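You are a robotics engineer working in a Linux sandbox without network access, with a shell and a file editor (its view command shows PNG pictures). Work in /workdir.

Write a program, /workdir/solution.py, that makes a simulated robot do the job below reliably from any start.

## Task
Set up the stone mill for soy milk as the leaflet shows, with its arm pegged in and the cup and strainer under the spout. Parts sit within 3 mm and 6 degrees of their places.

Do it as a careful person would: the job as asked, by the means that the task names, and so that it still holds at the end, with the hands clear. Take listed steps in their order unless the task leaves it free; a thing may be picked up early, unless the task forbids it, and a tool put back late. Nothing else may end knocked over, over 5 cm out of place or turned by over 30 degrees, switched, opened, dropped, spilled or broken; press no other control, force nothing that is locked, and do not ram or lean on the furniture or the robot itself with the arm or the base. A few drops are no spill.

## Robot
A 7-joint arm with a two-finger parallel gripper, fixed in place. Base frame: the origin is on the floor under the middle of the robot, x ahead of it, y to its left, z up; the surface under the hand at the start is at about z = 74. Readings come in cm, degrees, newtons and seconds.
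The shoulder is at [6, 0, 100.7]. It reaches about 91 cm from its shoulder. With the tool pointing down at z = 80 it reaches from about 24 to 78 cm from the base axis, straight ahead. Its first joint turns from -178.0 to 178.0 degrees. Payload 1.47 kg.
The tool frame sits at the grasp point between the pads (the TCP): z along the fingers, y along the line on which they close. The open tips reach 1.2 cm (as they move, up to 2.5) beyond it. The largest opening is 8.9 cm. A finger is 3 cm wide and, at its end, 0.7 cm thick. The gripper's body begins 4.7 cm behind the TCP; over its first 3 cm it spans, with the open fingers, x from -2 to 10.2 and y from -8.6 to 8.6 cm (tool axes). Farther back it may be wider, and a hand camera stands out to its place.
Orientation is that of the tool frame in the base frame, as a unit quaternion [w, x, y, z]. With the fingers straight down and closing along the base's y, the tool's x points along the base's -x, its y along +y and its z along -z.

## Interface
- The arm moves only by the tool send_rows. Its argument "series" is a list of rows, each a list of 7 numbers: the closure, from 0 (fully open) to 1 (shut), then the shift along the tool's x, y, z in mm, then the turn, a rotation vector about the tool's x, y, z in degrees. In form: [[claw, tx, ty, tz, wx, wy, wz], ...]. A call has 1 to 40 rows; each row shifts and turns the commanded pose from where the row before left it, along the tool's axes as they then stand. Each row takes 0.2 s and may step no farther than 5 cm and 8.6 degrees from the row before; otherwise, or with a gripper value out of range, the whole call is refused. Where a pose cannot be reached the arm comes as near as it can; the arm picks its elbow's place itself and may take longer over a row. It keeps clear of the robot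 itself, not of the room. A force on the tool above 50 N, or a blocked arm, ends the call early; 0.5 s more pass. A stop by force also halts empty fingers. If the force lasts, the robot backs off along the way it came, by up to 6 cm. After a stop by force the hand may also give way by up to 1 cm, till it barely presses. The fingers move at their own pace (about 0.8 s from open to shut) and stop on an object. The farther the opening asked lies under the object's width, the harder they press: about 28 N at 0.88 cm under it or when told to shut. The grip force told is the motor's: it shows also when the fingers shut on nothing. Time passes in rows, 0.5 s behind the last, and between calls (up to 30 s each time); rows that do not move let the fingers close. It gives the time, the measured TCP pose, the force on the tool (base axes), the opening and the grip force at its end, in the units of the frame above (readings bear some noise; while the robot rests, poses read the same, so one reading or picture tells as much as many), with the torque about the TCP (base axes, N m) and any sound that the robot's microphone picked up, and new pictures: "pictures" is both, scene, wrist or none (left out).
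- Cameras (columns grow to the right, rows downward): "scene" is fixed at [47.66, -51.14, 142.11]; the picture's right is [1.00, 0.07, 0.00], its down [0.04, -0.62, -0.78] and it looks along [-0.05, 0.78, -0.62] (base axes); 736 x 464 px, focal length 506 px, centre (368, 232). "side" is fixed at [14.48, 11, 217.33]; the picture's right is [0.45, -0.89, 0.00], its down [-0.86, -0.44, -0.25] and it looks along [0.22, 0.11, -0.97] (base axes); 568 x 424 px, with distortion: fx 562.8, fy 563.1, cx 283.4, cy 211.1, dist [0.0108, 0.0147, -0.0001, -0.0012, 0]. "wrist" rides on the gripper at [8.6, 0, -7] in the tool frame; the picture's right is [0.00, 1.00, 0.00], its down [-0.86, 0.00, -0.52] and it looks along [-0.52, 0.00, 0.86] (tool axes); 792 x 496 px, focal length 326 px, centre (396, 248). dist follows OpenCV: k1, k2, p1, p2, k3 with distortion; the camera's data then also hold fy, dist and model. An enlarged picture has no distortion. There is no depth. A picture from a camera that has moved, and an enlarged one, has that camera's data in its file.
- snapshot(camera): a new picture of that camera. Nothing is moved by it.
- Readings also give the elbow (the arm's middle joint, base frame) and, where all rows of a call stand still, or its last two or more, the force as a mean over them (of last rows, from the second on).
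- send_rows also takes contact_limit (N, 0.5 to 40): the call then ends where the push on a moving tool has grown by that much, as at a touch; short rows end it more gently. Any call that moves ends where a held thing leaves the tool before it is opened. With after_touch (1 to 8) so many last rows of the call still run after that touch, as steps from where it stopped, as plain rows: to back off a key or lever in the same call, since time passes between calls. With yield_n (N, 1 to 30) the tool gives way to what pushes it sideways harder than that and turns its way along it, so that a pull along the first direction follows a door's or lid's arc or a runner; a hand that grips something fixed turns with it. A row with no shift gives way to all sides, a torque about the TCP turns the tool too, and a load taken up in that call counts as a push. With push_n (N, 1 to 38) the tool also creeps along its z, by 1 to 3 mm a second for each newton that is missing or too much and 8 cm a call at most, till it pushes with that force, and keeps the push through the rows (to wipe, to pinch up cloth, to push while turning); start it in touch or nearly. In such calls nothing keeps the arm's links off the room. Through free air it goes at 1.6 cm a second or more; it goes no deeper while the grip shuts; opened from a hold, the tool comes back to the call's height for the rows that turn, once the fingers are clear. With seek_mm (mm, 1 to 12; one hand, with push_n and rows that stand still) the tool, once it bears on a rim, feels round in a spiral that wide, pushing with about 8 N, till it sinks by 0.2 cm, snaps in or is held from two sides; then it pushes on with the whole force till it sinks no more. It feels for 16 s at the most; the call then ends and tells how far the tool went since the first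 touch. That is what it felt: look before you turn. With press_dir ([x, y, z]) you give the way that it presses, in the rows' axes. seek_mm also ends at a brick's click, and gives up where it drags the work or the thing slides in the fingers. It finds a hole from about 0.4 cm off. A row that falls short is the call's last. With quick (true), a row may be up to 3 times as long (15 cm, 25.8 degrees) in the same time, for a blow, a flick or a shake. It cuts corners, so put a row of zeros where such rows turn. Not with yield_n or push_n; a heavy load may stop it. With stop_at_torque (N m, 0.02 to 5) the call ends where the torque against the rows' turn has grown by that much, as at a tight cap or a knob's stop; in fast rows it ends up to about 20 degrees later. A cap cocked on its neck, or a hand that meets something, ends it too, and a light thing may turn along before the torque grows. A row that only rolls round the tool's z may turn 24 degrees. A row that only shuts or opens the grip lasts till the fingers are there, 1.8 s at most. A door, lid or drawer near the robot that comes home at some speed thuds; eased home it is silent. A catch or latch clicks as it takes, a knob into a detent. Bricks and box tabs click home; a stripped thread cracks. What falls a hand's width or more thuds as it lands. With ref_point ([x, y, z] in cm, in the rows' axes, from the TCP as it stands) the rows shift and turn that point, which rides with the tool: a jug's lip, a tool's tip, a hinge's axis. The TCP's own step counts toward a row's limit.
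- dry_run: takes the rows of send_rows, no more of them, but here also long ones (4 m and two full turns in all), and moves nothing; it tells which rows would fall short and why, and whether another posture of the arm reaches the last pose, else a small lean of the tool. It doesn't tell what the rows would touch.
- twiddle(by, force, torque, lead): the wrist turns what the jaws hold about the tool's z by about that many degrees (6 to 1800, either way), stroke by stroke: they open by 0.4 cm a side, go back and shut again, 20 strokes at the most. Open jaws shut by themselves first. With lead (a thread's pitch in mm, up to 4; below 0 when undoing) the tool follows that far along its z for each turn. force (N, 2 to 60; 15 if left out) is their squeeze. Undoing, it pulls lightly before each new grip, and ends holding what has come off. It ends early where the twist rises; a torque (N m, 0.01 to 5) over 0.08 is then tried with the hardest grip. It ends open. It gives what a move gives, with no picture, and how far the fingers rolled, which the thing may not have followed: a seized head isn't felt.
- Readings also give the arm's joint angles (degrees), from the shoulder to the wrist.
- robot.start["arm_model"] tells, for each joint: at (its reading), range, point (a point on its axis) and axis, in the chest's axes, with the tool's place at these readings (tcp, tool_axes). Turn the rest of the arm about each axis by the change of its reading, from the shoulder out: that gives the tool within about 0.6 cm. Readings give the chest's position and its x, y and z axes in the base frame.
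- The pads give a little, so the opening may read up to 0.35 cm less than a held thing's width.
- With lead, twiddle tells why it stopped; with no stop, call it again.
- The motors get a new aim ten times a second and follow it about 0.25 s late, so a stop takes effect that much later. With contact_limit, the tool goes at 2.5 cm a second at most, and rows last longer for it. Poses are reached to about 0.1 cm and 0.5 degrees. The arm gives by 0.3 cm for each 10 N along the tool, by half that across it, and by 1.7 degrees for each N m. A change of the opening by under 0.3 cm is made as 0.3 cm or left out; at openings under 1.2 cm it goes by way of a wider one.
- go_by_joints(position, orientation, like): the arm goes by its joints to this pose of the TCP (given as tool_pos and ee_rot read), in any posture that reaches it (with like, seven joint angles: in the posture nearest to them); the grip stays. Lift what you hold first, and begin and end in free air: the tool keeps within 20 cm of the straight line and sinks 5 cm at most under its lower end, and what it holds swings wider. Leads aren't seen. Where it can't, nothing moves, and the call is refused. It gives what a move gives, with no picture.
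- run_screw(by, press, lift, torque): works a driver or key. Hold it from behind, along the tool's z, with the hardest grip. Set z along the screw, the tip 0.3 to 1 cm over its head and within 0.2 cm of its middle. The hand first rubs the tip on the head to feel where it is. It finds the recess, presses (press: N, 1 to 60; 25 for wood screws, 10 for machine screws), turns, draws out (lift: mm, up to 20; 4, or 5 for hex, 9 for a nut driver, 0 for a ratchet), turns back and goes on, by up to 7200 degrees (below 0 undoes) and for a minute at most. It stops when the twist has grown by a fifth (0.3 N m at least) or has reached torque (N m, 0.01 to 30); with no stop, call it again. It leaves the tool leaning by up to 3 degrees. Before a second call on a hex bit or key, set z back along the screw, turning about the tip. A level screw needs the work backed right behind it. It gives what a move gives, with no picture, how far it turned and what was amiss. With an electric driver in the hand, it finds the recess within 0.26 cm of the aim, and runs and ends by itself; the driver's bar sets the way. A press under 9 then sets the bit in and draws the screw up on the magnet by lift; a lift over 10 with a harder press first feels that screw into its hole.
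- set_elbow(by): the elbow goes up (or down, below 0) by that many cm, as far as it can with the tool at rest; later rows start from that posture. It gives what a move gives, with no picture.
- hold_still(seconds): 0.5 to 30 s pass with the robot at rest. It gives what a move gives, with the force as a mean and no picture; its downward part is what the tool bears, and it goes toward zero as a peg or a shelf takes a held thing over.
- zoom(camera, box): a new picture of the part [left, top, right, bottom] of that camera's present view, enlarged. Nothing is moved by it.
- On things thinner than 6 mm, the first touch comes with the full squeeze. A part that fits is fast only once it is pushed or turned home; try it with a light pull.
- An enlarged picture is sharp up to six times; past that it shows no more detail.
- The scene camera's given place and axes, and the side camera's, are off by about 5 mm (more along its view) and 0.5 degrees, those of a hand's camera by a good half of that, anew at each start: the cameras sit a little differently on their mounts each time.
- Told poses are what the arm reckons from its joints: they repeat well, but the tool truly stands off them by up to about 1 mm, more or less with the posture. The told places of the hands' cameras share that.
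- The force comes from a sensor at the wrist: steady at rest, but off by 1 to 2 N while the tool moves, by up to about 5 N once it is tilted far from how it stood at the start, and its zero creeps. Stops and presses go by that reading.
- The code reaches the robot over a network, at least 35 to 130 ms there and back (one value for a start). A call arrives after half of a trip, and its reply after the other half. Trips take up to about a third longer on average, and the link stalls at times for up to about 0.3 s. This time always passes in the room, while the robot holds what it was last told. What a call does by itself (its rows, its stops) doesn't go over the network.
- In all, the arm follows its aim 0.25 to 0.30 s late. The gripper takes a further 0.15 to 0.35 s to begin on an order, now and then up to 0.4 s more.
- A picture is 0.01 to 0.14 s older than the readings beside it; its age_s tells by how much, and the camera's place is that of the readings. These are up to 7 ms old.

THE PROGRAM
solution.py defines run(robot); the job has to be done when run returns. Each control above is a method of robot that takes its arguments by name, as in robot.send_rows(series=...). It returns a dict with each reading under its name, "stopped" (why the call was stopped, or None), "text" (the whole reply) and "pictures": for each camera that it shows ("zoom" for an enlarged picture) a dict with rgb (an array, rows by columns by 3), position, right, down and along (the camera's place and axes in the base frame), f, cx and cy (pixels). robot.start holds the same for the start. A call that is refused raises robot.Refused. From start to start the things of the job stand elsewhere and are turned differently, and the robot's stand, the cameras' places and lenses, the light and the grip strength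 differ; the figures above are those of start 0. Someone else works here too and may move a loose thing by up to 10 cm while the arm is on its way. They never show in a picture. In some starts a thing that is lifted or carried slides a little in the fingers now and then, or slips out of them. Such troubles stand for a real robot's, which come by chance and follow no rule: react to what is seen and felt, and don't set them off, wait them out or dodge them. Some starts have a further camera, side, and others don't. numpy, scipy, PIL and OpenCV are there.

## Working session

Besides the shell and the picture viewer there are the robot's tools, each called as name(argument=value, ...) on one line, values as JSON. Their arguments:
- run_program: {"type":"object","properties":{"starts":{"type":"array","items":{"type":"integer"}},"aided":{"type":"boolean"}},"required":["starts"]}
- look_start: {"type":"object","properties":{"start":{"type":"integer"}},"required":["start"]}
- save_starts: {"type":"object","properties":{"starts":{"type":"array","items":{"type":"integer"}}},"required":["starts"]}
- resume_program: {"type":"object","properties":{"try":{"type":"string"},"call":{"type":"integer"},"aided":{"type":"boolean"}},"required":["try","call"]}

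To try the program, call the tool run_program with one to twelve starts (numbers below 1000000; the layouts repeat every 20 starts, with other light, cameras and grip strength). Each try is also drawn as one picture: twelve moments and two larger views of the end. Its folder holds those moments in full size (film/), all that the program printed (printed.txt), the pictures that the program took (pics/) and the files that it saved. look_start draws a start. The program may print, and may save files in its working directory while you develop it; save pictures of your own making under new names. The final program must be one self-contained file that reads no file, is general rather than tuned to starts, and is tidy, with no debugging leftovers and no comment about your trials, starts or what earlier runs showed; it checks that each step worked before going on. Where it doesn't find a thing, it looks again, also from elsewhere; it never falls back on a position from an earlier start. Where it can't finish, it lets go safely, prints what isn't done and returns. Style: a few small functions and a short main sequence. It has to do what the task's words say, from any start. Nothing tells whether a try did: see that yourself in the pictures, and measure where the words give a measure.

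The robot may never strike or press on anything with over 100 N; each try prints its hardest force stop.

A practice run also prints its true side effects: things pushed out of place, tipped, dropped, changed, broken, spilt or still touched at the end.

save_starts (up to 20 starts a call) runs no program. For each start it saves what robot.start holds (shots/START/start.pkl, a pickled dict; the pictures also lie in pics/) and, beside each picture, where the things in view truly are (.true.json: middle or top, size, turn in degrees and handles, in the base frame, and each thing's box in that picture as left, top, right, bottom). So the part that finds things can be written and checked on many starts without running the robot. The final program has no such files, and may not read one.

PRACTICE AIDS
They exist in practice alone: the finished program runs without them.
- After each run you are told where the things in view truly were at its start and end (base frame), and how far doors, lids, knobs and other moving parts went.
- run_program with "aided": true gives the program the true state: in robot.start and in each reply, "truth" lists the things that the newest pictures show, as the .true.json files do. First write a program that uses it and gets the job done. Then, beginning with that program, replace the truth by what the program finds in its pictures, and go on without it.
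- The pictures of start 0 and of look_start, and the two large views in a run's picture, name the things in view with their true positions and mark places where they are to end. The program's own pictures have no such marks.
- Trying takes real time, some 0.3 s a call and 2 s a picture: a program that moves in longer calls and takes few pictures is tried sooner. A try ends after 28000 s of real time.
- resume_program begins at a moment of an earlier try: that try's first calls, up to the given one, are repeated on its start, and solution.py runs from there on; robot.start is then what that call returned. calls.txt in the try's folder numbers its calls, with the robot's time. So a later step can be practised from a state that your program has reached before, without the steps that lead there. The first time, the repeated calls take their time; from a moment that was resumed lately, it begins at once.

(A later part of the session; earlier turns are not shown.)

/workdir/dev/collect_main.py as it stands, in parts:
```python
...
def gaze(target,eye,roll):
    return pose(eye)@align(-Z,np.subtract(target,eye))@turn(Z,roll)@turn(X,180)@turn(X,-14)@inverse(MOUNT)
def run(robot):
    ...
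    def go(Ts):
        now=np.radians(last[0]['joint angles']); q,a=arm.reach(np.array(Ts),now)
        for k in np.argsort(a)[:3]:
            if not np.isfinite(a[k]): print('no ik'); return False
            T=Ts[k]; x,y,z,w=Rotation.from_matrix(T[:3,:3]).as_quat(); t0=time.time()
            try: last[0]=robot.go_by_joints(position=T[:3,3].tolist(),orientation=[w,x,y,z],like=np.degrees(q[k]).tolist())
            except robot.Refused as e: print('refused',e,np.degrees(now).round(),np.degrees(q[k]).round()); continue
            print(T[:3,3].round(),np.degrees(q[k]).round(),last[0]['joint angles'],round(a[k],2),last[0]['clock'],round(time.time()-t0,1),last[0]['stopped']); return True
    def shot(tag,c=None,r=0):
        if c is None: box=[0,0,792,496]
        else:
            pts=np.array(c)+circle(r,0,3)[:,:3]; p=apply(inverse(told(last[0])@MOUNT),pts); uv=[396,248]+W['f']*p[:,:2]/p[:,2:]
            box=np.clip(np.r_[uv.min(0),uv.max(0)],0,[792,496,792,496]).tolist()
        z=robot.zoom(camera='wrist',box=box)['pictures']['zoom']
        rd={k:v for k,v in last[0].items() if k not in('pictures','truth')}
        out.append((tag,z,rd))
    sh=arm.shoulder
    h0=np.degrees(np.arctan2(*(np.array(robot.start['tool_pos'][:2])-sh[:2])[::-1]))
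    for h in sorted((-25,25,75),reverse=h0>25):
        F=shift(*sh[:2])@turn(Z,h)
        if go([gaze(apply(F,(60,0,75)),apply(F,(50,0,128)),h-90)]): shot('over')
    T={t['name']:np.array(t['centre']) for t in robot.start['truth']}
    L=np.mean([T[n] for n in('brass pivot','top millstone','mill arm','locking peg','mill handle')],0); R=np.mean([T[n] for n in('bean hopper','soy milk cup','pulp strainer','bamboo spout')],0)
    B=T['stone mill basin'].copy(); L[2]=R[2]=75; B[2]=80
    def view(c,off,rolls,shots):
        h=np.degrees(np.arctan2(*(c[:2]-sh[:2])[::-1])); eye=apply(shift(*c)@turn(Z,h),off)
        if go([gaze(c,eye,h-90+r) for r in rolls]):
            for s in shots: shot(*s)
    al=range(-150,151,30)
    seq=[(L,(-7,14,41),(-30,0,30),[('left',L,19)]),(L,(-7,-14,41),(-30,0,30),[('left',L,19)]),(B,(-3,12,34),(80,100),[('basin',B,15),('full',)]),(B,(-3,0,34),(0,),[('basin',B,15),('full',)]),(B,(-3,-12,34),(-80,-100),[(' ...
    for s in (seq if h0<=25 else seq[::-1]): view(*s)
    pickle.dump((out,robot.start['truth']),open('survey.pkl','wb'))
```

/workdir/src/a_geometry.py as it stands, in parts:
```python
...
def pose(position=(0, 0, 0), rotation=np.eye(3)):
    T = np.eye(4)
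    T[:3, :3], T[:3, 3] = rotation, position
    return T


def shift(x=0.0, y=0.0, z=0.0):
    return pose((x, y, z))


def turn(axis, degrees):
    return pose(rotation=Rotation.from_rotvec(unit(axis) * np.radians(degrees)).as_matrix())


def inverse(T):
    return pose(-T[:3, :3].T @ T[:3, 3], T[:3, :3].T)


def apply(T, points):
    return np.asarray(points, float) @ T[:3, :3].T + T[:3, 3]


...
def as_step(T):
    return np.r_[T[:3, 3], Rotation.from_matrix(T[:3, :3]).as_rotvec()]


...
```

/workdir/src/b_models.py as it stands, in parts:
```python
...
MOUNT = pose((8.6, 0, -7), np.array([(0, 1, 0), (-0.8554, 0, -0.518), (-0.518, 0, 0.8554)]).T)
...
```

View /tmp/a.png

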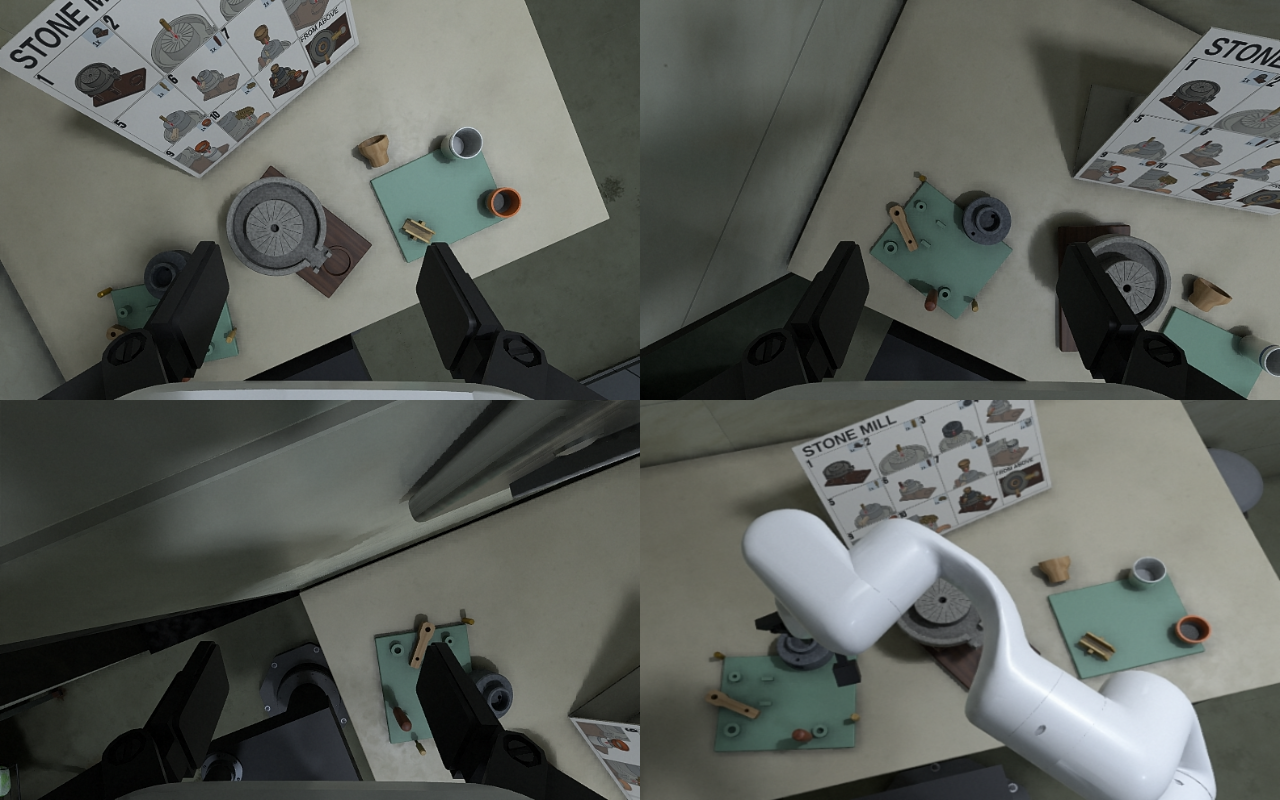

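View /tmp/b.png

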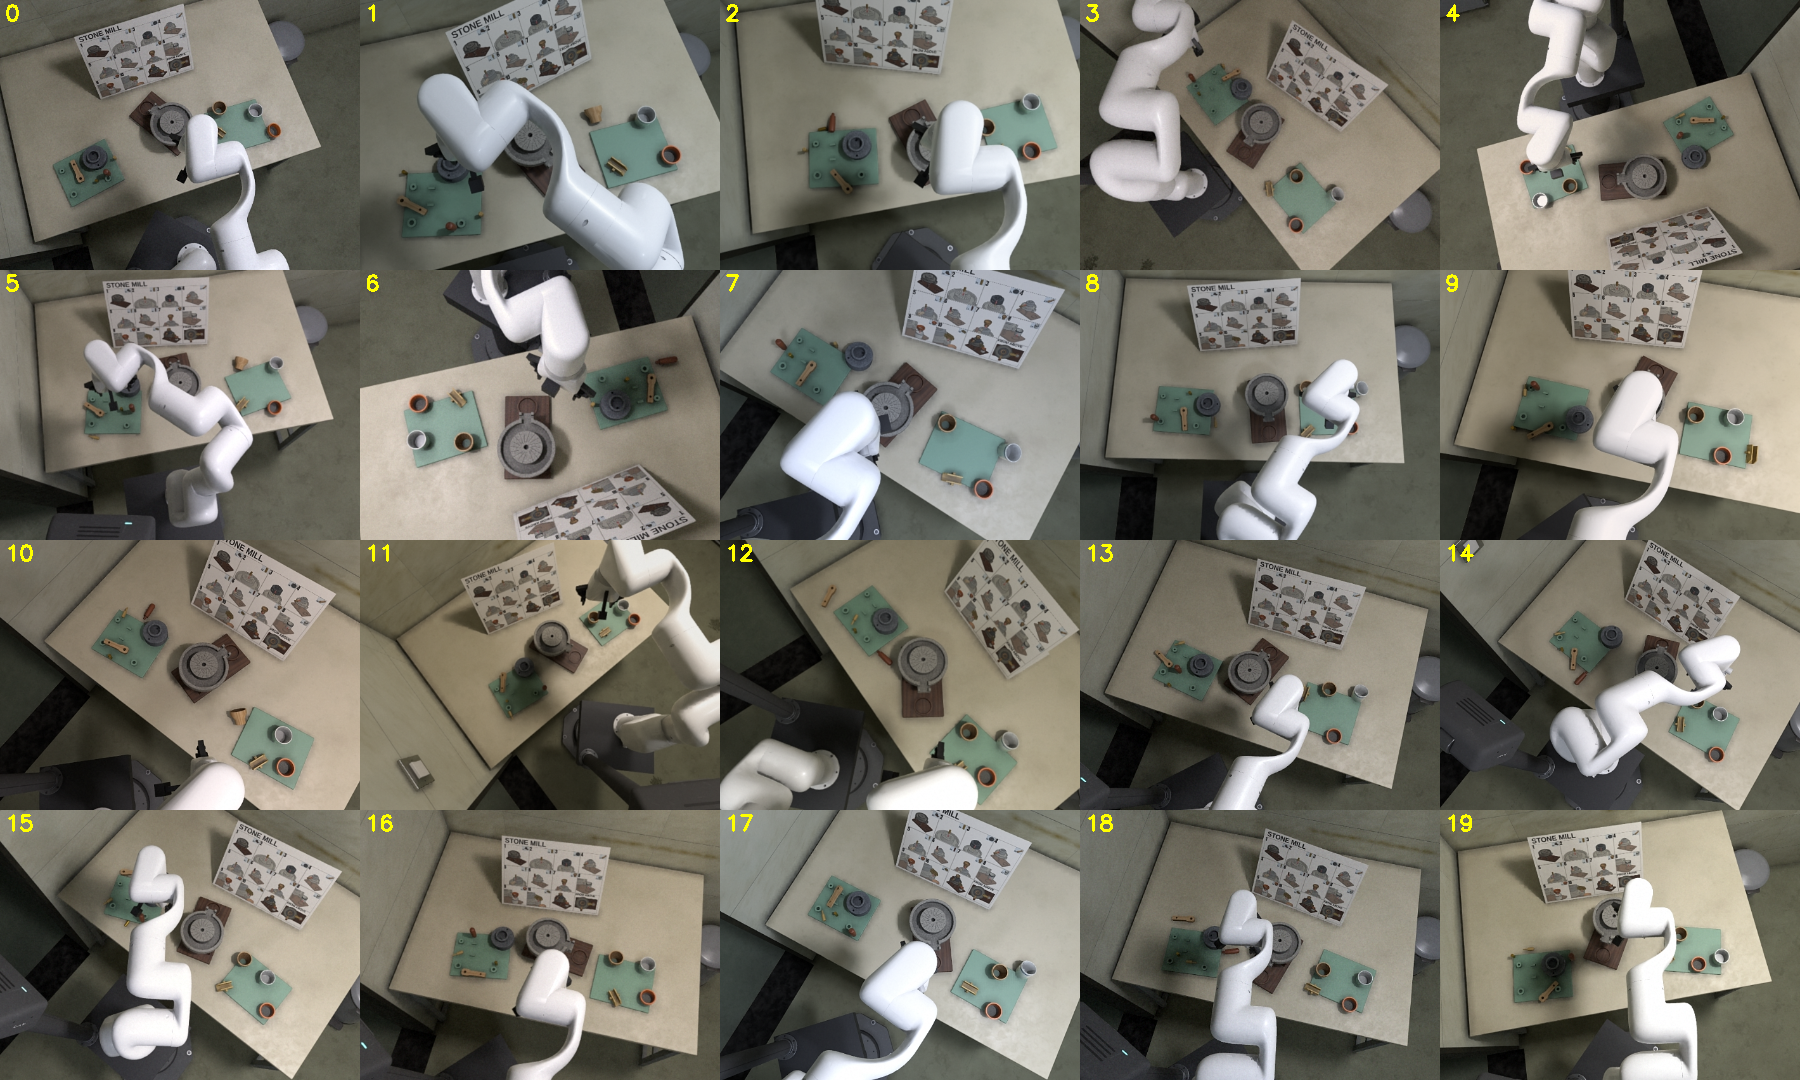

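```bash
cd /workdir
python3 - <<'E'
import pickle,numpy as np,cv2,json,glob
from PIL import Image
s=pickle.load(open('shots/1/start.pkl','rb'))
print({k:(v if k!='rgb' else v.shape) for k,v in s['pictures']['side'].items()})
print({k:(v if k!='rgb' else v.shape) for k,v in s['pictures']['scene'].items()})
o,t=pickle.load(open('runs/007_start1/survey.pkl','rb'))
for tag,z,r in o: print(tag,z['rgb'].shape,round(z['f']))
print(t[0]); print([x['name'] for x in t])
E
ls runs/007_start1/pics | head; cat runs/007_start1/pics/*002*json | head -50
```

```text
{'position': array([ 13.88,  -5.06, 183.67]), 'right': array([-0.2534, -0.9674,  0.    ]), 'down': array([-0.9103,  0.2385, -0.3383]), 'along': array([ 0.3273, -0.0857, -0.941 ]), 'f': 562.8, 'cx': 283.4, 'cy': 211.1, 'fy': 563.1, 'dist': array([ 0.0108,  0.0147, -0.0001, -0.0012,  0.    ]), 'model': 'radial', 'age_s': 0.1, 'rgb': (424, 568, 3)}
{'position': array([ 18.2 , -84.64, 197.5 ]), 'right': array([ 0.9224, -0.3862,  0.    ]), 'down': array([-0.3293, -0.7866, -0.5223]), 'along': array([ 0.2017,  0.4818, -0.8528]), 'f': 637.4, 'cx': 368.0, 'cy': 232.0, 'age_s': 0.066, 'rgb': (464, 736, 3)}
over (496, 792, 3) 326
over (496, 792, 3) 326
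over (496, 792, 3) 326
left (496, 792, 3) 536
left (496, 792, 3) 535
basin (496, 792, 3) 581
full (496, 792, 3) 326
basin (496, 792, 3) 533
full (496, 792, 3) 326
basin (496, 792, 3) 582
full (496, 792, 3) 326
right (496, 792, 3) 563
right (496, 792, 3) 535
{'name': 'stone mill basin', 'centre': [43.9, -13.3, 79.9], 'size': [26.3, 17.0, 11.8], 'yaw': -153.0, 'tilt': 0, 'foot_top_z': [74.0, 85.8]}
['stone mill basin', 'brass pivot', 'top millstone', 'mill arm', 'locking peg', 'mill handle', 'bean hopper', 'soy milk cup', 'pulp strainer', 'bamboo spout', 'green draining board']
000_scene.json
000_scene.png
000_side.json
000_side.png
000_wrist.json
000_wrist.png
002_zoom.json
002_zoom.png
005_zoom.json
005_zoom.png
{"position": [51.38, -20.96, 128.03], "right": [-0.4193, -0.9079, 0.0034], "down": [-0.9062, 0.4187, 0.0584], "along": [-0.0544, 0.0214, -0.9983], "f": 326.4, "cx": 396.0, "cy": 248.0, "age_s": 0.029}
```

```bash
cd /workdir && cat > dev/lib.py <<'E'
import os,sys,glob,pickle,json,time
os.environ['OMP_NUM_THREADS']='1'; os.environ['OPENBLAS_NUM_THREADS']='1'
from PIL import Image
def load(upto='z'):
    src=''.join(open(f).read() for f in sorted(glob.glob('/workdir/src/*.py')) if os.path.basename(f)[0]<=upto)
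    open('/tmp/_src.py','w').write(src)
    return compile(src,'/tmp/_src.py','exec')
def start_of(i): return pickle.load(open(f'/workdir/shots/{i}/start.pkl','rb'))
SHORT={'stone mill basin':'basin','brass pivot':'pivot','top millstone':'stone','mill arm':'arm','locking peg':'peg','mill handle':'handle','bean hopper':'hopper','soy milk cup':'cup','pulp strainer':'strainer','bamboo spout':'spout'}
def truth_of(i):
    T={}
    for f in glob.glob(f'/workdir/shots/{i}/pics/*.true.json'):
        for t in json.load(open(f))['things']:
            n=SHORT.get(t['name'],t['name'])
            if 'green' in n: n='left' if t['centre'][2]>74.8 else 'right'
            if 'leaflet' in n: n='leaflet'
            T[n]=t
    return T
def grid(ims,cols,out,size=None,labels=None):
    import cv2,numpy as np
    ims=[np.ascontiguousarray(cv2.resize(i,size,interpolation=cv2.INTER_AREA) if size else i) for i in ims]
    if labels:
        for i,l in zip(ims,labels): cv2.putText(i,str(l),(3,14),0,.5,(255,255,0),1,cv2.LINE_AA)
    while len(ims)%cols: ims.append(ims[0]*0)
    Image.fromarray(np.vstack([np.hstack(ims[i:i+cols]) for i in range(0,len(ims),cols)])).save(out)
E
cat > /tmp/t1.py <<'E'
import sys; sys.path.insert(0,'/workdir/dev')
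from lib import *
exec(load())
ims=[]
for i in range(20):
    s=start_of(i); T=truth_of(i)
    L=T.get('left'); R=T.get('right'); F=T.get('leaflet')
    print(i,[ (k,T[k]['centre'][:2],T[k]['yaw']) for k in('left','right','leaflet','basin') if k in T])
    if not L: continue
    Fm=shift(*L['centre'][:2],74)@turn(Z,L['yaw'])
    xs,ys=np.meshgrid(np.arange(-50,110,.5),np.arange(80,-40,-.5))
    P=apply(Fm,np.c_[xs.ravel(),ys.ravel(),0*xs.ravel()])
    p=s['pictures']['scene']; C=pose(p['position'],np.c_[p['right'],p['down'],p['along']]); c=apply(inverse(C),P); uv=(c[:,:2]/c[:,2:]*p['f']+[p['cx'],p['cy']]).astype(np.float32).reshape(*xs.shape,2)
    ims.append(cv2.remap(p['rgb'],uv[...,0],uv[...,1],1))
grid(ims,5,'/tmp/a.png',labels=range(20))
E
python3 /tmp/t1.py
```

```text
0 [('basin', [48.8, 34.7], 77.0)]
1 [('left', [37.3, 18.7], -103.0), ('basin', [43.9, -13.3], -153.0)]
2 [('left', [24.4, 51.6], -51.0), ('basin', [44.7, 32.1], 63.0)]
3 [('left', [38.7, 25.4], -92.0), ('basin', [40.3, -1.1], -162.0)]
4 [('right', [44.3, -25.5], -85.0), ('basin', [54.6, 4.5], -101.0)]
5 [('left', [44.6, 21.6], -101.0), ('basin', [52.2, -7.3], 3.0)]
6 [('left', [13.7, 58.1], -42.0), ('leaflet', [54.1, 68.1], -37.0), ('basin', [42.8, 38.9], -148.0)]
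7 [('basin', [43.3, 43.1], 35.0)]
8 [('right', [44.8, -28.1], -88.0), ('basin', [44.9, -3.1], -175.0)]
9 [('left', [23.2, 52.6], -47.0), ('right', [65.9, 12.1], -47.0), ('basin', [53.0, 37.9], 27.0)]
10 [('right', [66.0, 17.3], -37.0), ('basin', [49.6, 48.3], 28.0)]
11 [('right', [58.8, 11.2], -48.0), ('basin', [40.9, 35.2], -115.0)]
12 [('right', [55.9, 12.3], -36.0), ('basin', [34.7, 35.9], -79.0)]
13 [('right', [62.1, 15.8], -48.0), ('basin', [44.5, 44.5], 25.0)]
14 [('right', [39.9, -26.0], -84.0), ('basin', [49.5, 3.4], 20.0)]
15 [('left', [43.6, 37.7], -68.0), ('basin', [51.1, 6.9], 15.0)]
16 [('basin', [52.9, 37.8], -54.0)]
17 [('right', [68.2, 16.3], -47.0), ('basin', [52.8, 39.6], -104.0)]
18 [('left', [18.2, 56.4], -41.0), ('basin', [44.8, 36.3], -153.0)]
19 [('right', [58.5, 8.8], -59.0), ('leaflet', [61.7, 61.9], -46.0), ('basin', [44.8, 39.8], -165.0)]
```

View /tmp/a.png

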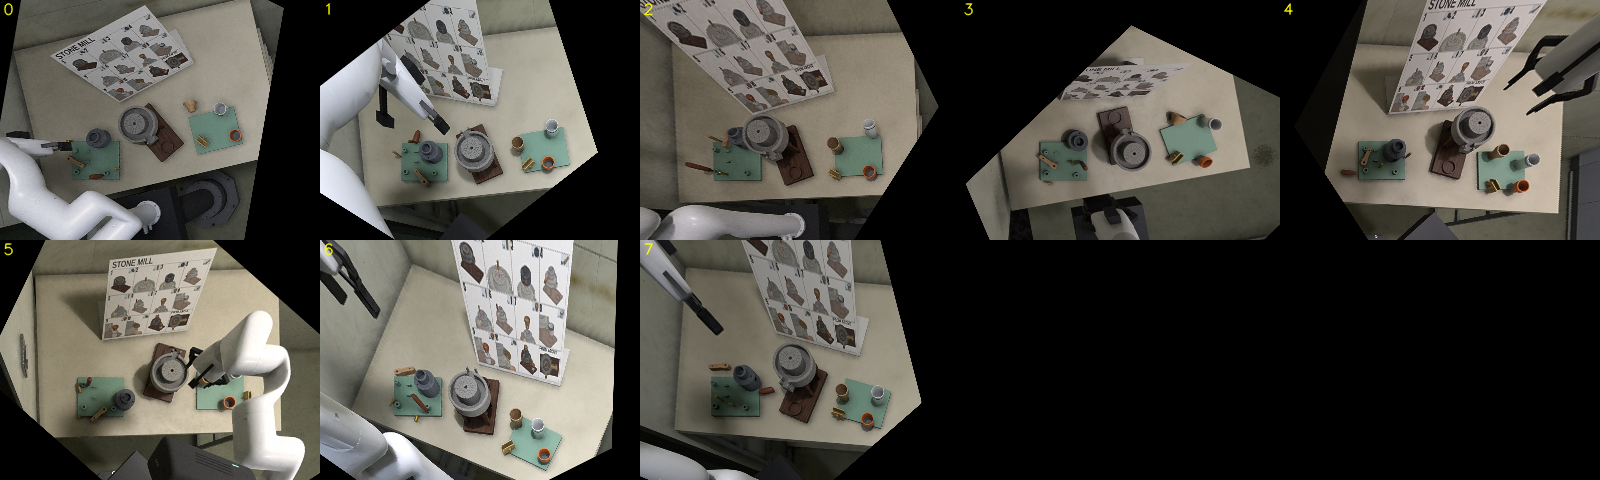

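```bash
cd /workdir && python3 - <<'E'
s=open('dev/collect_main.py').read()
old=s[s.index("    for h in sorted((-25,25,75)"):s.index("    T={t['name']")]
s=s.replace(old,"")
s=s.replace("    al=range(-150,151,30)\n","""    def head(c): return np.degrees(np.arctan2(*(c[:2]-sh[:2])[::-1]))
    for h in sorted((head(L)-12,head(B),head(R)+8),reverse=bool(h0>head(B))):
        F=shift(*sh[:2])@turn(Z,h)
        if go([gaze(apply(F,(58,0,75)),apply(F,(50,0,128)),h-90)]): shot('over')
""").replace("seq if h0<=25 else","seq if h0<=head(B) else")
s=s.replace("            print(T[:3,3].round(),np.degrees(q[k]).round(),last[0]['joint angles'],round(a[k],2),last[0]['clock'],round(time.time()-t0,1),last[0]['stopped']); return True",
"            if last[0]['stopped']: print(last[0]['stopped'])\n            last[0]=robot.hold_still(seconds=0.5); return True")
s=s.replace("(L,(-7,14,41)","(L,(-7,8,41)").replace("(L,(-7,-14,41)","(L,(-7,-18,41)")
open('dev/collect_main.py','w').write(s)
E
cat src/a_geometry.py src/b_models.py src/d_arm.py dev/collect_main.py > solution.py; python3 -c "import ast;ast.parse(open('solution.py').read())"
```

```text
(no output)
```

run_program(starts=[10,11,12,13,14,15,16,17,18,19], aided=true)

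```text
start 10: the program ran to its end; ended at 34 s after 33 calls; force stops 0; side effects: none; picture: runs/008_start10/film.png
truly, at the start (base frame, cm): stone mill basin middle [49.6, 48.3, 79.9], turned 28.0 degrees; brass pivot middle [13.2, 57.0, 76.4], turned -84.0 degrees; top millstone middle [30.8, 63.9, 77.5], turned -134.0 degrees; mill arm middle [15.7, 60.9, 76.2], turned -31.0 degrees; locking peg middle [20.1, 74.9, 75.6], turned -30.0 degrees; mill handle middle [29.2, 74.1, 75.1], turned -36.0 degrees; bean hopper middle [56.1, 28.6, 76.4], turned -27.0 degrees; soy milk cup middle [68.6, 20.4, 77.6], turned 124.0 degrees; pulp strainer middle [67.5, 10.2, 76.7], turned -37.0 degrees; bamboo spout middle [59.7, 13.1, 76.2], turned 21.0 degrees; green draining board middle [66.0, 17.3, 74.5], turned -37.0 degrees
truly, at the end (base frame, cm): stone mill basin middle [49.6, 48.3, 79.9], turned 28.0 degrees; brass pivot middle [13.2, 57.0, 76.4], turned -84.0 degrees; top millstone middle [30.8, 63.9, 77.5], turned -134.0 degrees; mill arm middle [15.7, 60.9, 76.2], turned -31.0 degrees; locking peg middle [20.1, 74.9, 75.6], turned -30.0 degrees; mill handle middle [29.2, 74.1, 75.1], turned -36.0 degrees; bean hopper middle [56.1, 28.6, 76.4], turned -27.0 degrees; soy milk cup middle [68.6, 20.4, 77.6], turned 124.0 degrees; pulp strainer middle [67.5, 10.2, 76.7], turned -37.0 degrees; bamboo spout middle [59.7, 13.1, 76.2], turned 21.0 degrees; green draining board middle [66.0, 17.3, 74.5], turned -37.0 degrees

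start 11: the program ran to its end; ended at 33 s after 33 calls; force stops 0; side effects: none; picture: runs/008_start11/film.png
truly, at the start (base frame, cm): stone mill basin middle [40.9, 35.2, 79.9], turned -115.0 degrees; brass pivot middle [12.1, 57.1, 76.4], turned 58.0 degrees; top millstone middle [28.8, 50.8, 77.5], turned 146.0 degrees; mill arm middle [20.7, 60.3, 76.1], turned 5.0 degrees; locking peg middle [5.6, 54.6, 75.6], turned 123.0 degrees; mill handle middle [19.6, 40.2, 78.6], turned -129.0 degrees; bean hopper middle [57.0, 19.4, 77.4], turned -106.0 degrees; soy milk cup middle [64.5, 5.3, 77.6], turned -47.0 degrees; pulp strainer middle [58.6, -1.0, 76.7], turned 83.0 degrees; bamboo spout middle [51.2, 12.5, 76.2], turned -48.0 degrees; green draining board middle [58.8, 11.2, 74.5], turned -48.0 degrees
truly, at the end (base frame, cm): stone mill basin middle [40.9, 35.2, 79.9], turned -115.0 degrees; brass pivot middle [12.1, 57.1, 76.4], turned 58.0 degrees; top millstone middle [28.8, 50.8, 77.5], turned 146.0 degrees; mill arm middle [20.7, 60.3, 76.1], turned 5.0 degrees; locking peg middle [5.6, 54.6, 75.6], turned 123.0 degrees; mill handle middle [19.6, 40.2, 78.6], turned -129.0 degrees; bean hopper middle [57.0, 19.4, 77.4], turned -106.0 degrees; soy milk cup middle [64.5, 5.3, 77.6], turned -47.0 degrees; pulp strainer middle [58.6, -1.0, 76.7], turned 83.0 degrees; bamboo spout middle [51.2, 12.5, 76.2], turned -48.0 degrees; green draining board middle [58.8, 11.2, 74.5], turned -48.0 degrees

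start 12: the program ran to its end; ended at 33 s after 33 calls; force stops 0; side effects: none; picture: runs/008_start12/film.png
truly, at the start (base frame, cm): stone mill basin middle [34.7, 35.9, 79.9], turned -79.0 degrees; brass pivot middle [7.3, 50.2, 76.4], turned -72.0 degrees; top millstone middle [17.9, 55.8, 77.5], turned -132.0 degrees; mill arm middle [-6.3, 63.5, 74.7], turned 77.0 degrees; locking peg middle [5.9, 54.9, 75.6], turned 164.0 degrees; mill handle middle [19.9, 42.1, 75.1], turned 56.0 degrees; bean hopper middle [52.6, 19.9, 77.4], turned -46.0 degrees; soy milk cup middle [65.9, 18.9, 77.2], turned 18.0 degrees; pulp strainer middle [60.1, 6.8, 76.7], turned -14.0 degrees; bamboo spout middle [50.9, 7.5, 76.2], turned -133.0 degrees; green draining board middle [55.9, 12.3, 74.5], turned -36.0 degrees
truly, at the end (base frame, cm): stone mill basin middle [34.7, 35.9, 79.9], turned -79.0 degrees; brass pivot middle [7.3, 50.2, 76.4], turned -72.0 degrees; top millstone middle [17.9, 55.8, 77.5], turned -132.0 degrees; mill arm middle [-6.3, 63.5, 74.7], turned 77.0 degrees; locking peg middle [5.9, 54.9, 75.6], turned 164.0 degrees; mill handle middle [19.9, 42.1, 75.1], turned 56.0 degrees; bean hopper middle [52.6, 19.9, 77.4], turned -46.0 degrees; soy milk cup middle [65.9, 18.9, 77.2], turned 18.0 degrees; pulp strainer middle [60.1, 6.8, 76.7], turned -14.0 degrees; bamboo spout middle [50.9, 7.5, 76.2], turned -133.0 degrees; green draining board middle [55.9, 12.3, 74.5], turned -36.0 degrees

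start 13: the program ran to its end; ended at 33 s after 33 calls; force stops 0; side effects: none; picture: runs/008_start13/film.png
truly, at the start (base frame, cm): stone mill basin middle [44.5, 44.5, 79.9], turned 25.0 degrees; brass pivot middle [9.8, 54.6, 76.4], turned 34.0 degrees; top millstone middle [24.9, 56.1, 77.5], turned -142.0 degrees; mill arm middle [12.1, 66.3, 75.7], turned -71.0 degrees; locking peg middle [20.5, 69.9, 75.6], turned 82.0 degrees; mill handle middle [15.8, 58.1, 78.6], turned 41.0 degrees; bean hopper middle [66.3, 23.3, 77.4], turned 180.0 degrees; soy milk cup middle [76.6, 16.4, 77.2], turned -82.0 degrees; pulp strainer middle [58.9, 6.5, 76.7], turned 70.0 degrees; bamboo spout middle [57.3, 26.8, 76.2], turned -139.0 degrees; green draining board middle [62.1, 15.8, 74.5], turned -48.0 degrees
truly, at the end (base frame, cm): stone mill basin middle [44.5, 44.5, 79.9], turned 25.0 degrees; brass pivot middle [9.8, 54.6, 76.4], turned 34.0 degrees; top millstone middle [24.9, 56.1, 77.5], turned -142.0 degrees; mill arm middle [12.1, 66.3, 75.7], turned -71.0 degrees; locking peg middle [20.5, 69.9, 75.6], turned 82.0 degrees; mill handle middle [15.8, 58.1, 78.6], turned 41.0 degrees; bean hopper middle [66.3, 23.3, 77.4], turned 180.0 degrees; soy milk cup middle [76.6, 16.4, 77.2], turned -82.0 degrees; pulp strainer middle [58.9, 6.5, 76.7], turned 70.0 degrees; bamboo spout middle [57.3, 26.8, 76.2], turned -139.0 degrees; green draining board middle [62.1, 15.8, 74.5], turned -48.0 degrees

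start 14: the program ran to its end; ended at 32 s after 33 calls; force stops 0; side effects: none; picture: runs/008_start14/film.png
truly, at the start (base frame, cm): stone mill basin middle [49.5, 3.4, 79.9], turned 20.0 degrees; brass pivot middle [32.2, 40.4, 76.4], turned 126.0 degrees; top millstone middle [48.9, 26.4, 77.5], turned 13.0 degrees; mill arm middle [31.8, 33.9, 75.7], turned 33.0 degrees; locking peg middle [37.8, 46.1, 75.6], turned -131.0 degrees; mill handle middle [27.1, 26.5, 75.1], turned 84.0 degrees; bean hopper middle [45.2, -18.3, 77.4], turned -173.0 degrees; soy milk cup middle [45.9, -28.3, 77.6], turned -111.0 degrees; pulp strainer middle [32.1, -35.4, 76.7], turned -116.0 degrees; bamboo spout middle [34.5, -17.8, 76.2], turned 28.0 degrees; green draining board middle [39.9, -26.0, 74.5], turned -84.0 degrees
truly, at the end (base frame, cm): stone mill basin middle [49.5, 3.4, 79.9], turned 20.0 degrees; brass pivot middle [32.2, 40.4, 76.4], turned 126.0 degrees; top millstone middle [48.9, 26.4, 77.5], turned 13.0 degrees; mill arm middle [31.8, 33.9, 75.7], turned 33.0 degrees; locking peg middle [37.8, 46.1, 75.6], turned -131.0 degrees; mill handle middle [27.1, 26.5, 75.1], turned 84.0 degrees; bean hopper middle [45.2, -18.3, 77.4], turned -173.0 degrees; soy milk cup middle [45.9, -28.3, 77.6], turned -111.0 degrees; pulp strainer middle [32.1, -35.4, 76.7], turned -116.0 degrees; bamboo spout middle [34.5, -17.8, 76.2], turned 28.0 degrees; green draining board middle [39.9, -26.0, 74.5], turned -84.0 degrees

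start 15: the program ran to its end; ended at 36 s after 33 calls; force stops 0; side effects: none; picture: runs/008_start15/film.png
truly, at the start (base frame, cm): stone mill basin middle [51.1, 6.9, 79.9], turned 15.0 degrees; brass pivot middle [33.2, 34.2, 74.6], turned 94.0 degrees; top millstone middle [49.3, 33.0, 77.5], turned 153.0 degrees; mill arm middle [52.4, 48.0, 74.7], turned 125.0 degrees; locking peg middle [35.6, 46.7, 75.6], turned 75.0 degrees; mill handle middle [37.9, 29.4, 78.6], turned -158.0 degrees; bean hopper middle [49.5, -13.5, 77.4], turned -114.0 degrees; soy milk cup middle [48.9, -24.7, 77.6], turned 167.0 degrees; pulp strainer middle [38.7, -31.8, 76.7], turned -114.0 degrees; bamboo spout middle [36.6, -13.6, 76.2], turned 142.0 degrees; green draining board middle [43.6, 37.7, 75.2], turned -68.0 degrees
truly, at the end (base frame, cm): stone mill basin middle [51.1, 6.9, 79.9], turned 15.0 degrees; brass pivot middle [33.2, 34.2, 74.6], turned 94.0 degrees; top millstone middle [49.3, 33.0, 77.5], turned 153.0 degrees; mill arm middle [52.4, 48.0, 74.7], turned 125.0 degrees; locking peg middle [35.6, 46.7, 75.6], turned 75.0 degrees; mill handle middle [37.9, 29.4, 78.6], turned -158.0 degrees; bean hopper middle [49.5, -13.5, 77.4], turned -114.0 degrees; soy milk cup middle [48.9, -24.7, 77.6], turned 167.0 degrees; pulp strainer middle [38.7, -31.8, 76.7], turned -114.0 degrees; bamboo spout middle [36.6, -13.6, 76.2], turned 142.0 degrees; green draining board middle [43.6, 37.7, 75.2], turned -68.0 degrees

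start 16: the program ran to its end; ended at 35 s after 33 calls; force stops 0; side effects: none; picture: runs/008_start16/film.png
truly, at the start (base frame, cm): stone mill basin middle [52.9, 37.8, 79.9], turned -54.0 degrees; brass pivot middle [28.7, 45.9, 76.4], turned -178.0 degrees; top millstone middle [36.4, 53.6, 77.5], turned 28.0 degrees; mill arm middle [19.1, 47.3, 75.7], turned 138.0 degrees; locking peg middle [17.8, 58.3, 75.6], turned 79.0 degrees; mill handle middle [27.3, 61.4, 78.6], turned -80.0 degrees; bean hopper middle [69.3, 21.1, 77.4], turned -3.0 degrees; soy milk cup middle [77.8, 12.2, 77.6], turned -31.0 degrees; pulp strainer middle [70.1, 2.2, 76.7], turned -48.0 degrees; bamboo spout middle [60.1, 9.1, 76.2], turned -100.0 degrees
truly, at the end (base frame, cm): stone mill basin middle [52.9, 37.8, 79.9], turned -54.0 degrees; brass pivot middle [28.7, 45.9, 76.4], turned -178.0 degrees; top millstone middle [36.4, 53.6, 77.5], turned 28.0 degrees; mill arm middle [19.1, 47.3, 75.7], turned 138.0 degrees; locking peg middle [17.8, 58.3, 75.6], turned 79.0 degrees; mill handle middle [27.3, 61.4, 78.6], turned -80.0 degrees; bean hopper middle [69.3, 21.1, 77.4], turned -3.0 degrees; soy milk cup middle [77.8, 12.2, 77.6], turned -31.0 degrees; pulp strainer middle [70.1, 2.2, 76.7], turned -48.0 degrees; bamboo spout middle [60.1, 9.1, 76.2], turned -100.0 degrees; green draining board middle [67.0, 12.3, 74.5], turned -48.0 degrees

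start 17: the program ran to its end; ended at 33 s after 33 calls; force stops 0; side effects: none; picture: runs/008_start17/film.png
truly, at the start (base frame, cm): stone mill basin middle [52.8, 39.6, 79.9], turned -104.0 degrees; brass pivot middle [19.9, 59.5, 76.4], turned -133.0 degrees; top millstone middle [29.6, 60.9, 77.5], turned -135.0 degrees; mill arm middle [21.2, 66.8, 76.2], turned 45.0 degrees; locking peg middle [14.9, 60.7, 75.6], turned 0.0 degrees; mill handle middle [24.5, 49.6, 78.6], turned 125.0 degrees; bean hopper middle [72.1, 19.8, 77.4], turned -16.0 degrees; soy milk cup middle [82.1, 17.5, 77.2], turned -146.0 degrees; pulp strainer middle [65.5, 7.4, 76.7], turned 32.0 degrees; bamboo spout middle [60.6, 17.4, 76.2], turned -47.0 degrees; green draining board middle [68.2, 16.3, 74.5], turned -47.0 degrees
truly, at the end (base frame, cm): stone mill basin middle [52.8, 39.6, 79.9], turned -104.0 degrees; brass pivot middle [19.9, 59.5, 76.4], turned -133.0 degrees; top millstone middle [29.6, 60.9, 77.5], turned -135.0 degrees; mill arm middle [21.2, 66.8, 76.2], turned 45.0 degrees; locking peg middle [14.9, 60.7, 75.6], turned 0.0 degrees; mill handle middle [24.5, 49.6, 78.6], turned 125.0 degrees; bean hopper middle [72.1, 19.8, 77.4], turned -16.0 degrees; soy milk cup middle [82.1, 17.5, 77.2], turned -146.0 degrees; pulp strainer middle [65.5, 7.4, 76.7], turned 32.0 degrees; bamboo spout middle [60.6, 17.4, 76.2], turned -47.0 degrees; green draining board middle [68.2, 16.3, 74.5], turned -47.0 degrees

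start 18: the program ran to its end; ended at 32 s after 33 calls; force stops 0; side effects: none; picture: runs/008_start18/film.png
truly, at the start (base frame, cm): stone mill basin middle [44.8, 36.3, 79.9], turned -153.0 degrees; brass pivot middle [12.3, 58.1, 76.4], turned 138.0 degrees; top millstone middle [28.6, 56.3, 77.5], turned -51.0 degrees; mill arm middle [21.8, 72.0, 74.7], turned -36.0 degrees; locking peg middle [15.4, 52.5, 75.6], turned -130.0 degrees; mill handle middle [31.4, 48.2, 75.1], turned -116.0 degrees; bean hopper middle [58.1, 20.5, 77.4], turned -21.0 degrees; soy milk cup middle [69.9, 9.0, 77.6], turned 32.0 degrees; pulp strainer middle [59.0, 3.9, 76.7], turned 168.0 degrees; bamboo spout middle [50.8, 16.9, 76.2], turned 121.0 degrees; green draining board middle [18.2, 56.4, 75.2], turned -41.0 degrees
truly, at the end (base frame, cm): stone mill basin middle [44.8, 36.3, 79.9], turned -153.0 degrees; brass pivot middle [12.3, 58.1, 76.4], turned 138.0 degrees; top millstone middle [28.6, 56.3, 77.5], turned -51.0 degrees; mill arm middle [21.8, 72.0, 74.7], turned -36.0 degrees; locking peg middle [15.4, 52.5, 75.6], turned -130.0 degrees; mill handle middle [31.4, 48.2, 75.1], turned -116.0 degrees; bean hopper middle [58.1, 20.5, 77.4], turned -21.0 degrees; soy milk cup middle [69.9, 9.0, 77.6], turned 32.0 degrees; pulp strainer middle [59.0, 3.9, 76.7], turned 168.0 degrees; bamboo spout middle [50.8, 16.9, 76.2], turned 121.0 degrees; green draining board middle [18.2, 56.4, 75.2], turned -41.0 degrees

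start 19: the program ran to its end; ended at 31 s after 33 calls; force stops 0; side effects: none; picture: runs/008_start19/film.png
truly, at the start (base frame, cm): stone mill basin middle [44.8, 39.8, 79.9], turned -165.0 degrees; brass pivot middle [14.7, 66.4, 76.4], turned 95.0 degrees; top millstone middle [21.2, 50.9, 77.5], turned -139.0 degrees; mill arm middle [11.7, 46.2, 75.7], turned 174.0 degrees; locking peg middle [20.5, 63.8, 74.6], turned -141.0 degrees; mill handle middle [27.6, 46.5, 77.6], turned -160.0 degrees; bean hopper middle [59.5, 16.5, 77.4], turned -59.0 degrees; soy milk cup middle [61.1, -1.7, 77.6], turned 89.0 degrees; pulp strainer middle [53.8, 4.0, 76.7], turned 43.0 degrees; bamboo spout middle [50.1, 16.0, 76.2], turned -103.0 degrees; green draining board middle [58.5, 8.8, 74.5], turned -59.0 degrees; stone mill leaflet middle [61.7, 61.9, 87.3], turned -46.0 degrees
truly, at the end (base frame, cm): stone mill basin middle [44.8, 39.8, 79.9], turned -165.0 degrees; brass pivot middle [14.7, 66.4, 76.4], turned 95.0 degrees; top millstone middle [21.2, 50.9, 77.5], turned -139.0 degrees; mill arm middle [11.7, 46.2, 75.7], turned 174.0 degrees; locking peg middle [20.5, 63.8, 74.6], turned -141.0 degrees; mill handle middle [27.6, 46.5, 77.6], turned -160.0 degrees; bean hopper middle [59.5, 16.5, 77.4], turned -59.0 degrees; soy milk cup middle [61.1, -1.7, 77.6], turned 89.0 degrees; pulp strainer middle [53.8, 4.0, 76.7], turned 43.0 degrees; bamboo spout middle [50.1, 16.0, 76.2], turned -103.0 degrees; green draining board middle [58.5, 8.8, 74.5], turned -59.0 degrees
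```

```bash
cd /workdir && cat > /tmp/t1.py <<'E'
import sys; sys.path.insert(0,'/workdir/dev')
from lib import *
exec(load())
for i in (3,10,11):
    o,t=pickle.load(open(glob.glob(f'runs/00[78]_start{i}/survey.pkl')[0],'rb'))
    S=[]
    for tag,z,r in o:
        w,x,y,zz=r['ee_rot']; T=pose(r['tool_pos'],Rotation.from_quat([x,y,zz,w]).as_matrix())
        C=pose(z['position'],Rotation.from_matrix(np.c_[z['right'],z['down'],z['along']]).as_matrix())
        S.append(as_step(inverse(T)@C@inverse(MOUNT))*[1,1,1,57.3,57.3,57.3])
    print(i,np.mean(S,0).round(3),np.std(S,0).round(3))
    if i==10: print(np.round(S,2))
print(o[0][2]['text'])
E
python3 /tmp/t1.py
```

```text
3 [ 0.063 -0.062  0.019  0.028  0.09   0.044] [0.053 0.043 0.032 0.05  0.07  0.059]
10 [-0.036  0.018 -0.05   0.034  0.026  0.003] [0.041 0.099 0.021 0.058 0.049 0.035]
[[-0.06  0.07 -0.06  0.09  0.03  0.04]
 [-0.08  0.01 -0.08  0.07  0.    0.04]
 [-0.08 -0.04 -0.07  0.14  0.04 -0.05]
 [-0.01 -0.12 -0.05  0.11  0.11  0.03]
 [-0.1   0.   -0.03 -0.   -0.   -0.  ]
 [ 0.   -0.14 -0.03  0.02  0.06  0.02]
 [-0.   -0.13 -0.03  0.02  0.07  0.02]
 [-0.07  0.04 -0.06 -0.03  0.02 -0.03]
 [-0.07  0.04 -0.06 -0.03  0.02 -0.03]
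 [ 0.02  0.14 -0.03 -0.02  0.05  0.  ]
 [ 0.02  0.14 -0.03 -0.01  0.05  0.  ]
 [-0.03  0.16 -0.02  0.1  -0.   -0.07]
 [-0.02  0.09 -0.09 -0.02 -0.1   0.04]]
11 [ 0.108 -0.029  0.023 -0.048  0.1   -0.043] [0.057 0.088 0.021 0.065 0.058 0.026]
clock: 4.8
tool_pos: [49.07, 13.93, 117.96]
ee_rot: [-0.034, 0.963, 0.153, 0.221]
wrist_force: [0.3, 0.2, 0.2]
mean force: [0.18, 0.18, 0.09]
wrist_torque: [-0.04, 0.05, 0.0]
grip_width: 8.89
grip_force: 0.0
joint angles: [18.1, -23.1, -0.2, 114.1, -0.1, 63.3, -0.1]
elbow: [-0.29, -2.09, 129.71]
chest position: [-0.01, -0.02, 100.71]
chest axes: [[1.0, 0.0, 0.0], [0.0, 1.0, 0.0], [0.0, 0.0, 1.0]]
```

```bash
cd /workdir && python3 - <<'E'
import sys; sys.path.insert(0,'/workdir/dev')
from lib import *
for i,n in ((1,'hopper'),(1,'stone'),(3,'cup'),(11,'arm'),(18,'arm'),(4,'arm'),(2,'handle'),(4,'peg'),(9,'spout'),(0,'strainer'),(6,'leaflet'),(6,'left'),(4,'right'),(2,'pivot')):
    print(i,truth_of(i)[n])
E
```

```text
1 {'name': 'bean hopper', 'centre': [52.4, -33.7, 76.3], 'size': [5.8, 5.8, 4.9], 'yaw': 140.0, 'tilt': 72, 'foot_top_z': [72.2, 80.4], 'box': [410, 265, 441, 295]}
1 {'name': 'top millstone', 'centre': [47.3, 13.4, 77.3], 'size': [9.4, 9.4, 5.1], 'yaw': 156.0, 'tilt': 10, 'foot_top_z': [73.8, 80.8], 'box': [303, 113, 342, 150]}
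3 {'name': 'soy milk cup', 'centre': [49.8, -42.1, 77.2], 'size': [5.8, 5.8, 5.2], 'yaw': 81.0, 'tilt': 20, 'foot_top_z': [73.6, 80.8], 'box': [485, 313, 527, 357]}
11 {'name': 'mill arm', 'centre': [20.7, 60.3, 76.1], 'size': [9.6, 2.6, 1.3], 'yaw': 5.0, 'tilt': 28, 'foot_top_z': [74.8, 77.5], 'box': [234, 182, 279, 194]}
18 {'name': 'mill arm', 'centre': [21.8, 72.0, 74.7], 'size': [9.6, 2.6, 1.3], 'yaw': -36.0, 'tilt': 180, 'foot_top_z': [74.0, 75.3], 'box': [286, 141, 321, 162]}
4 {'name': 'mill arm', 'centre': [39.6, 38.9, 76.3], 'size': [9.6, 2.6, 1.3], 'yaw': -107.0, 'tilt': 11, 'foot_top_z': [74.9, 77.6], 'box': [295, 351, 340, 393]}
2 {'name': 'mill handle', 'centre': [31.8, 61.8, 75.4], 'size': [2.2, 2.2, 7.3], 'yaw': 130.0, 'tilt': 76, 'foot_top_z': [73.3, 77.6], 'box': [257, 133, 289, 152]}
4 {'name': 'locking peg', 'centre': [35.1, 31.0, 75.6], 'size': [1.2, 1.2, 4.5], 'yaw': -169.0, 'tilt': 90, 'foot_top_z': [74.8, 76.4], 'box': [353, 336, 365, 360]}
9 {'name': 'bamboo spout', 'centre': [71.3, 0.0, 75.9], 'size': [6.2, 4.1, 2.5], 'yaw': -134.0, 'tilt': 22, 'foot_top_z': [73.9, 77.9], 'box': [508, 120, 528, 141]}
0 {'name': 'pulp strainer', 'centre': [65.4, -6.7, 76.2], 'size': [5.8, 5.8, 3.4], 'yaw': -173.0, 'tilt': 20, 'foot_top_z': [73.3, 79.2], 'box': [485, 371, 526, 413]}
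6 {'name': 'stone mill leaflet', 'centre': [54.1, 68.1, 87.3], 'size': [42.0, 19.3, 26.5], 'yaw': -37.0, 'tilt': 0, 'foot_top_z': [74.0, 100.5], 'box': [113, 46, 316, 256]}
6 {'name': 'green draining board', 'centre': [13.7, 58.1, 75.2], 'size': [23.0, 19.0, 2.4], 'yaw': -42.0, 'tilt': 0, 'foot_top_z': [74.0, 76.4], 'box': [200, 256, 358, 387]}
4 {'name': 'green draining board', 'centre': [44.3, -25.5, 74.5], 'size': [23.0, 19.0, 1.0], 'yaw': -85.0, 'tilt': 0, 'foot_top_z': [74.0, 75.0], 'box': [385, 109, 484, 189]}
2 {'name': 'brass pivot', 'centre': [28.1, 63.5, 74.6], 'size': [1.2, 1.2, 2.8], 'yaw': 50.0, 'tilt': 90, 'foot_top_z': [73.8, 75.3], 'box': [247, 137, 259, 146]}
```

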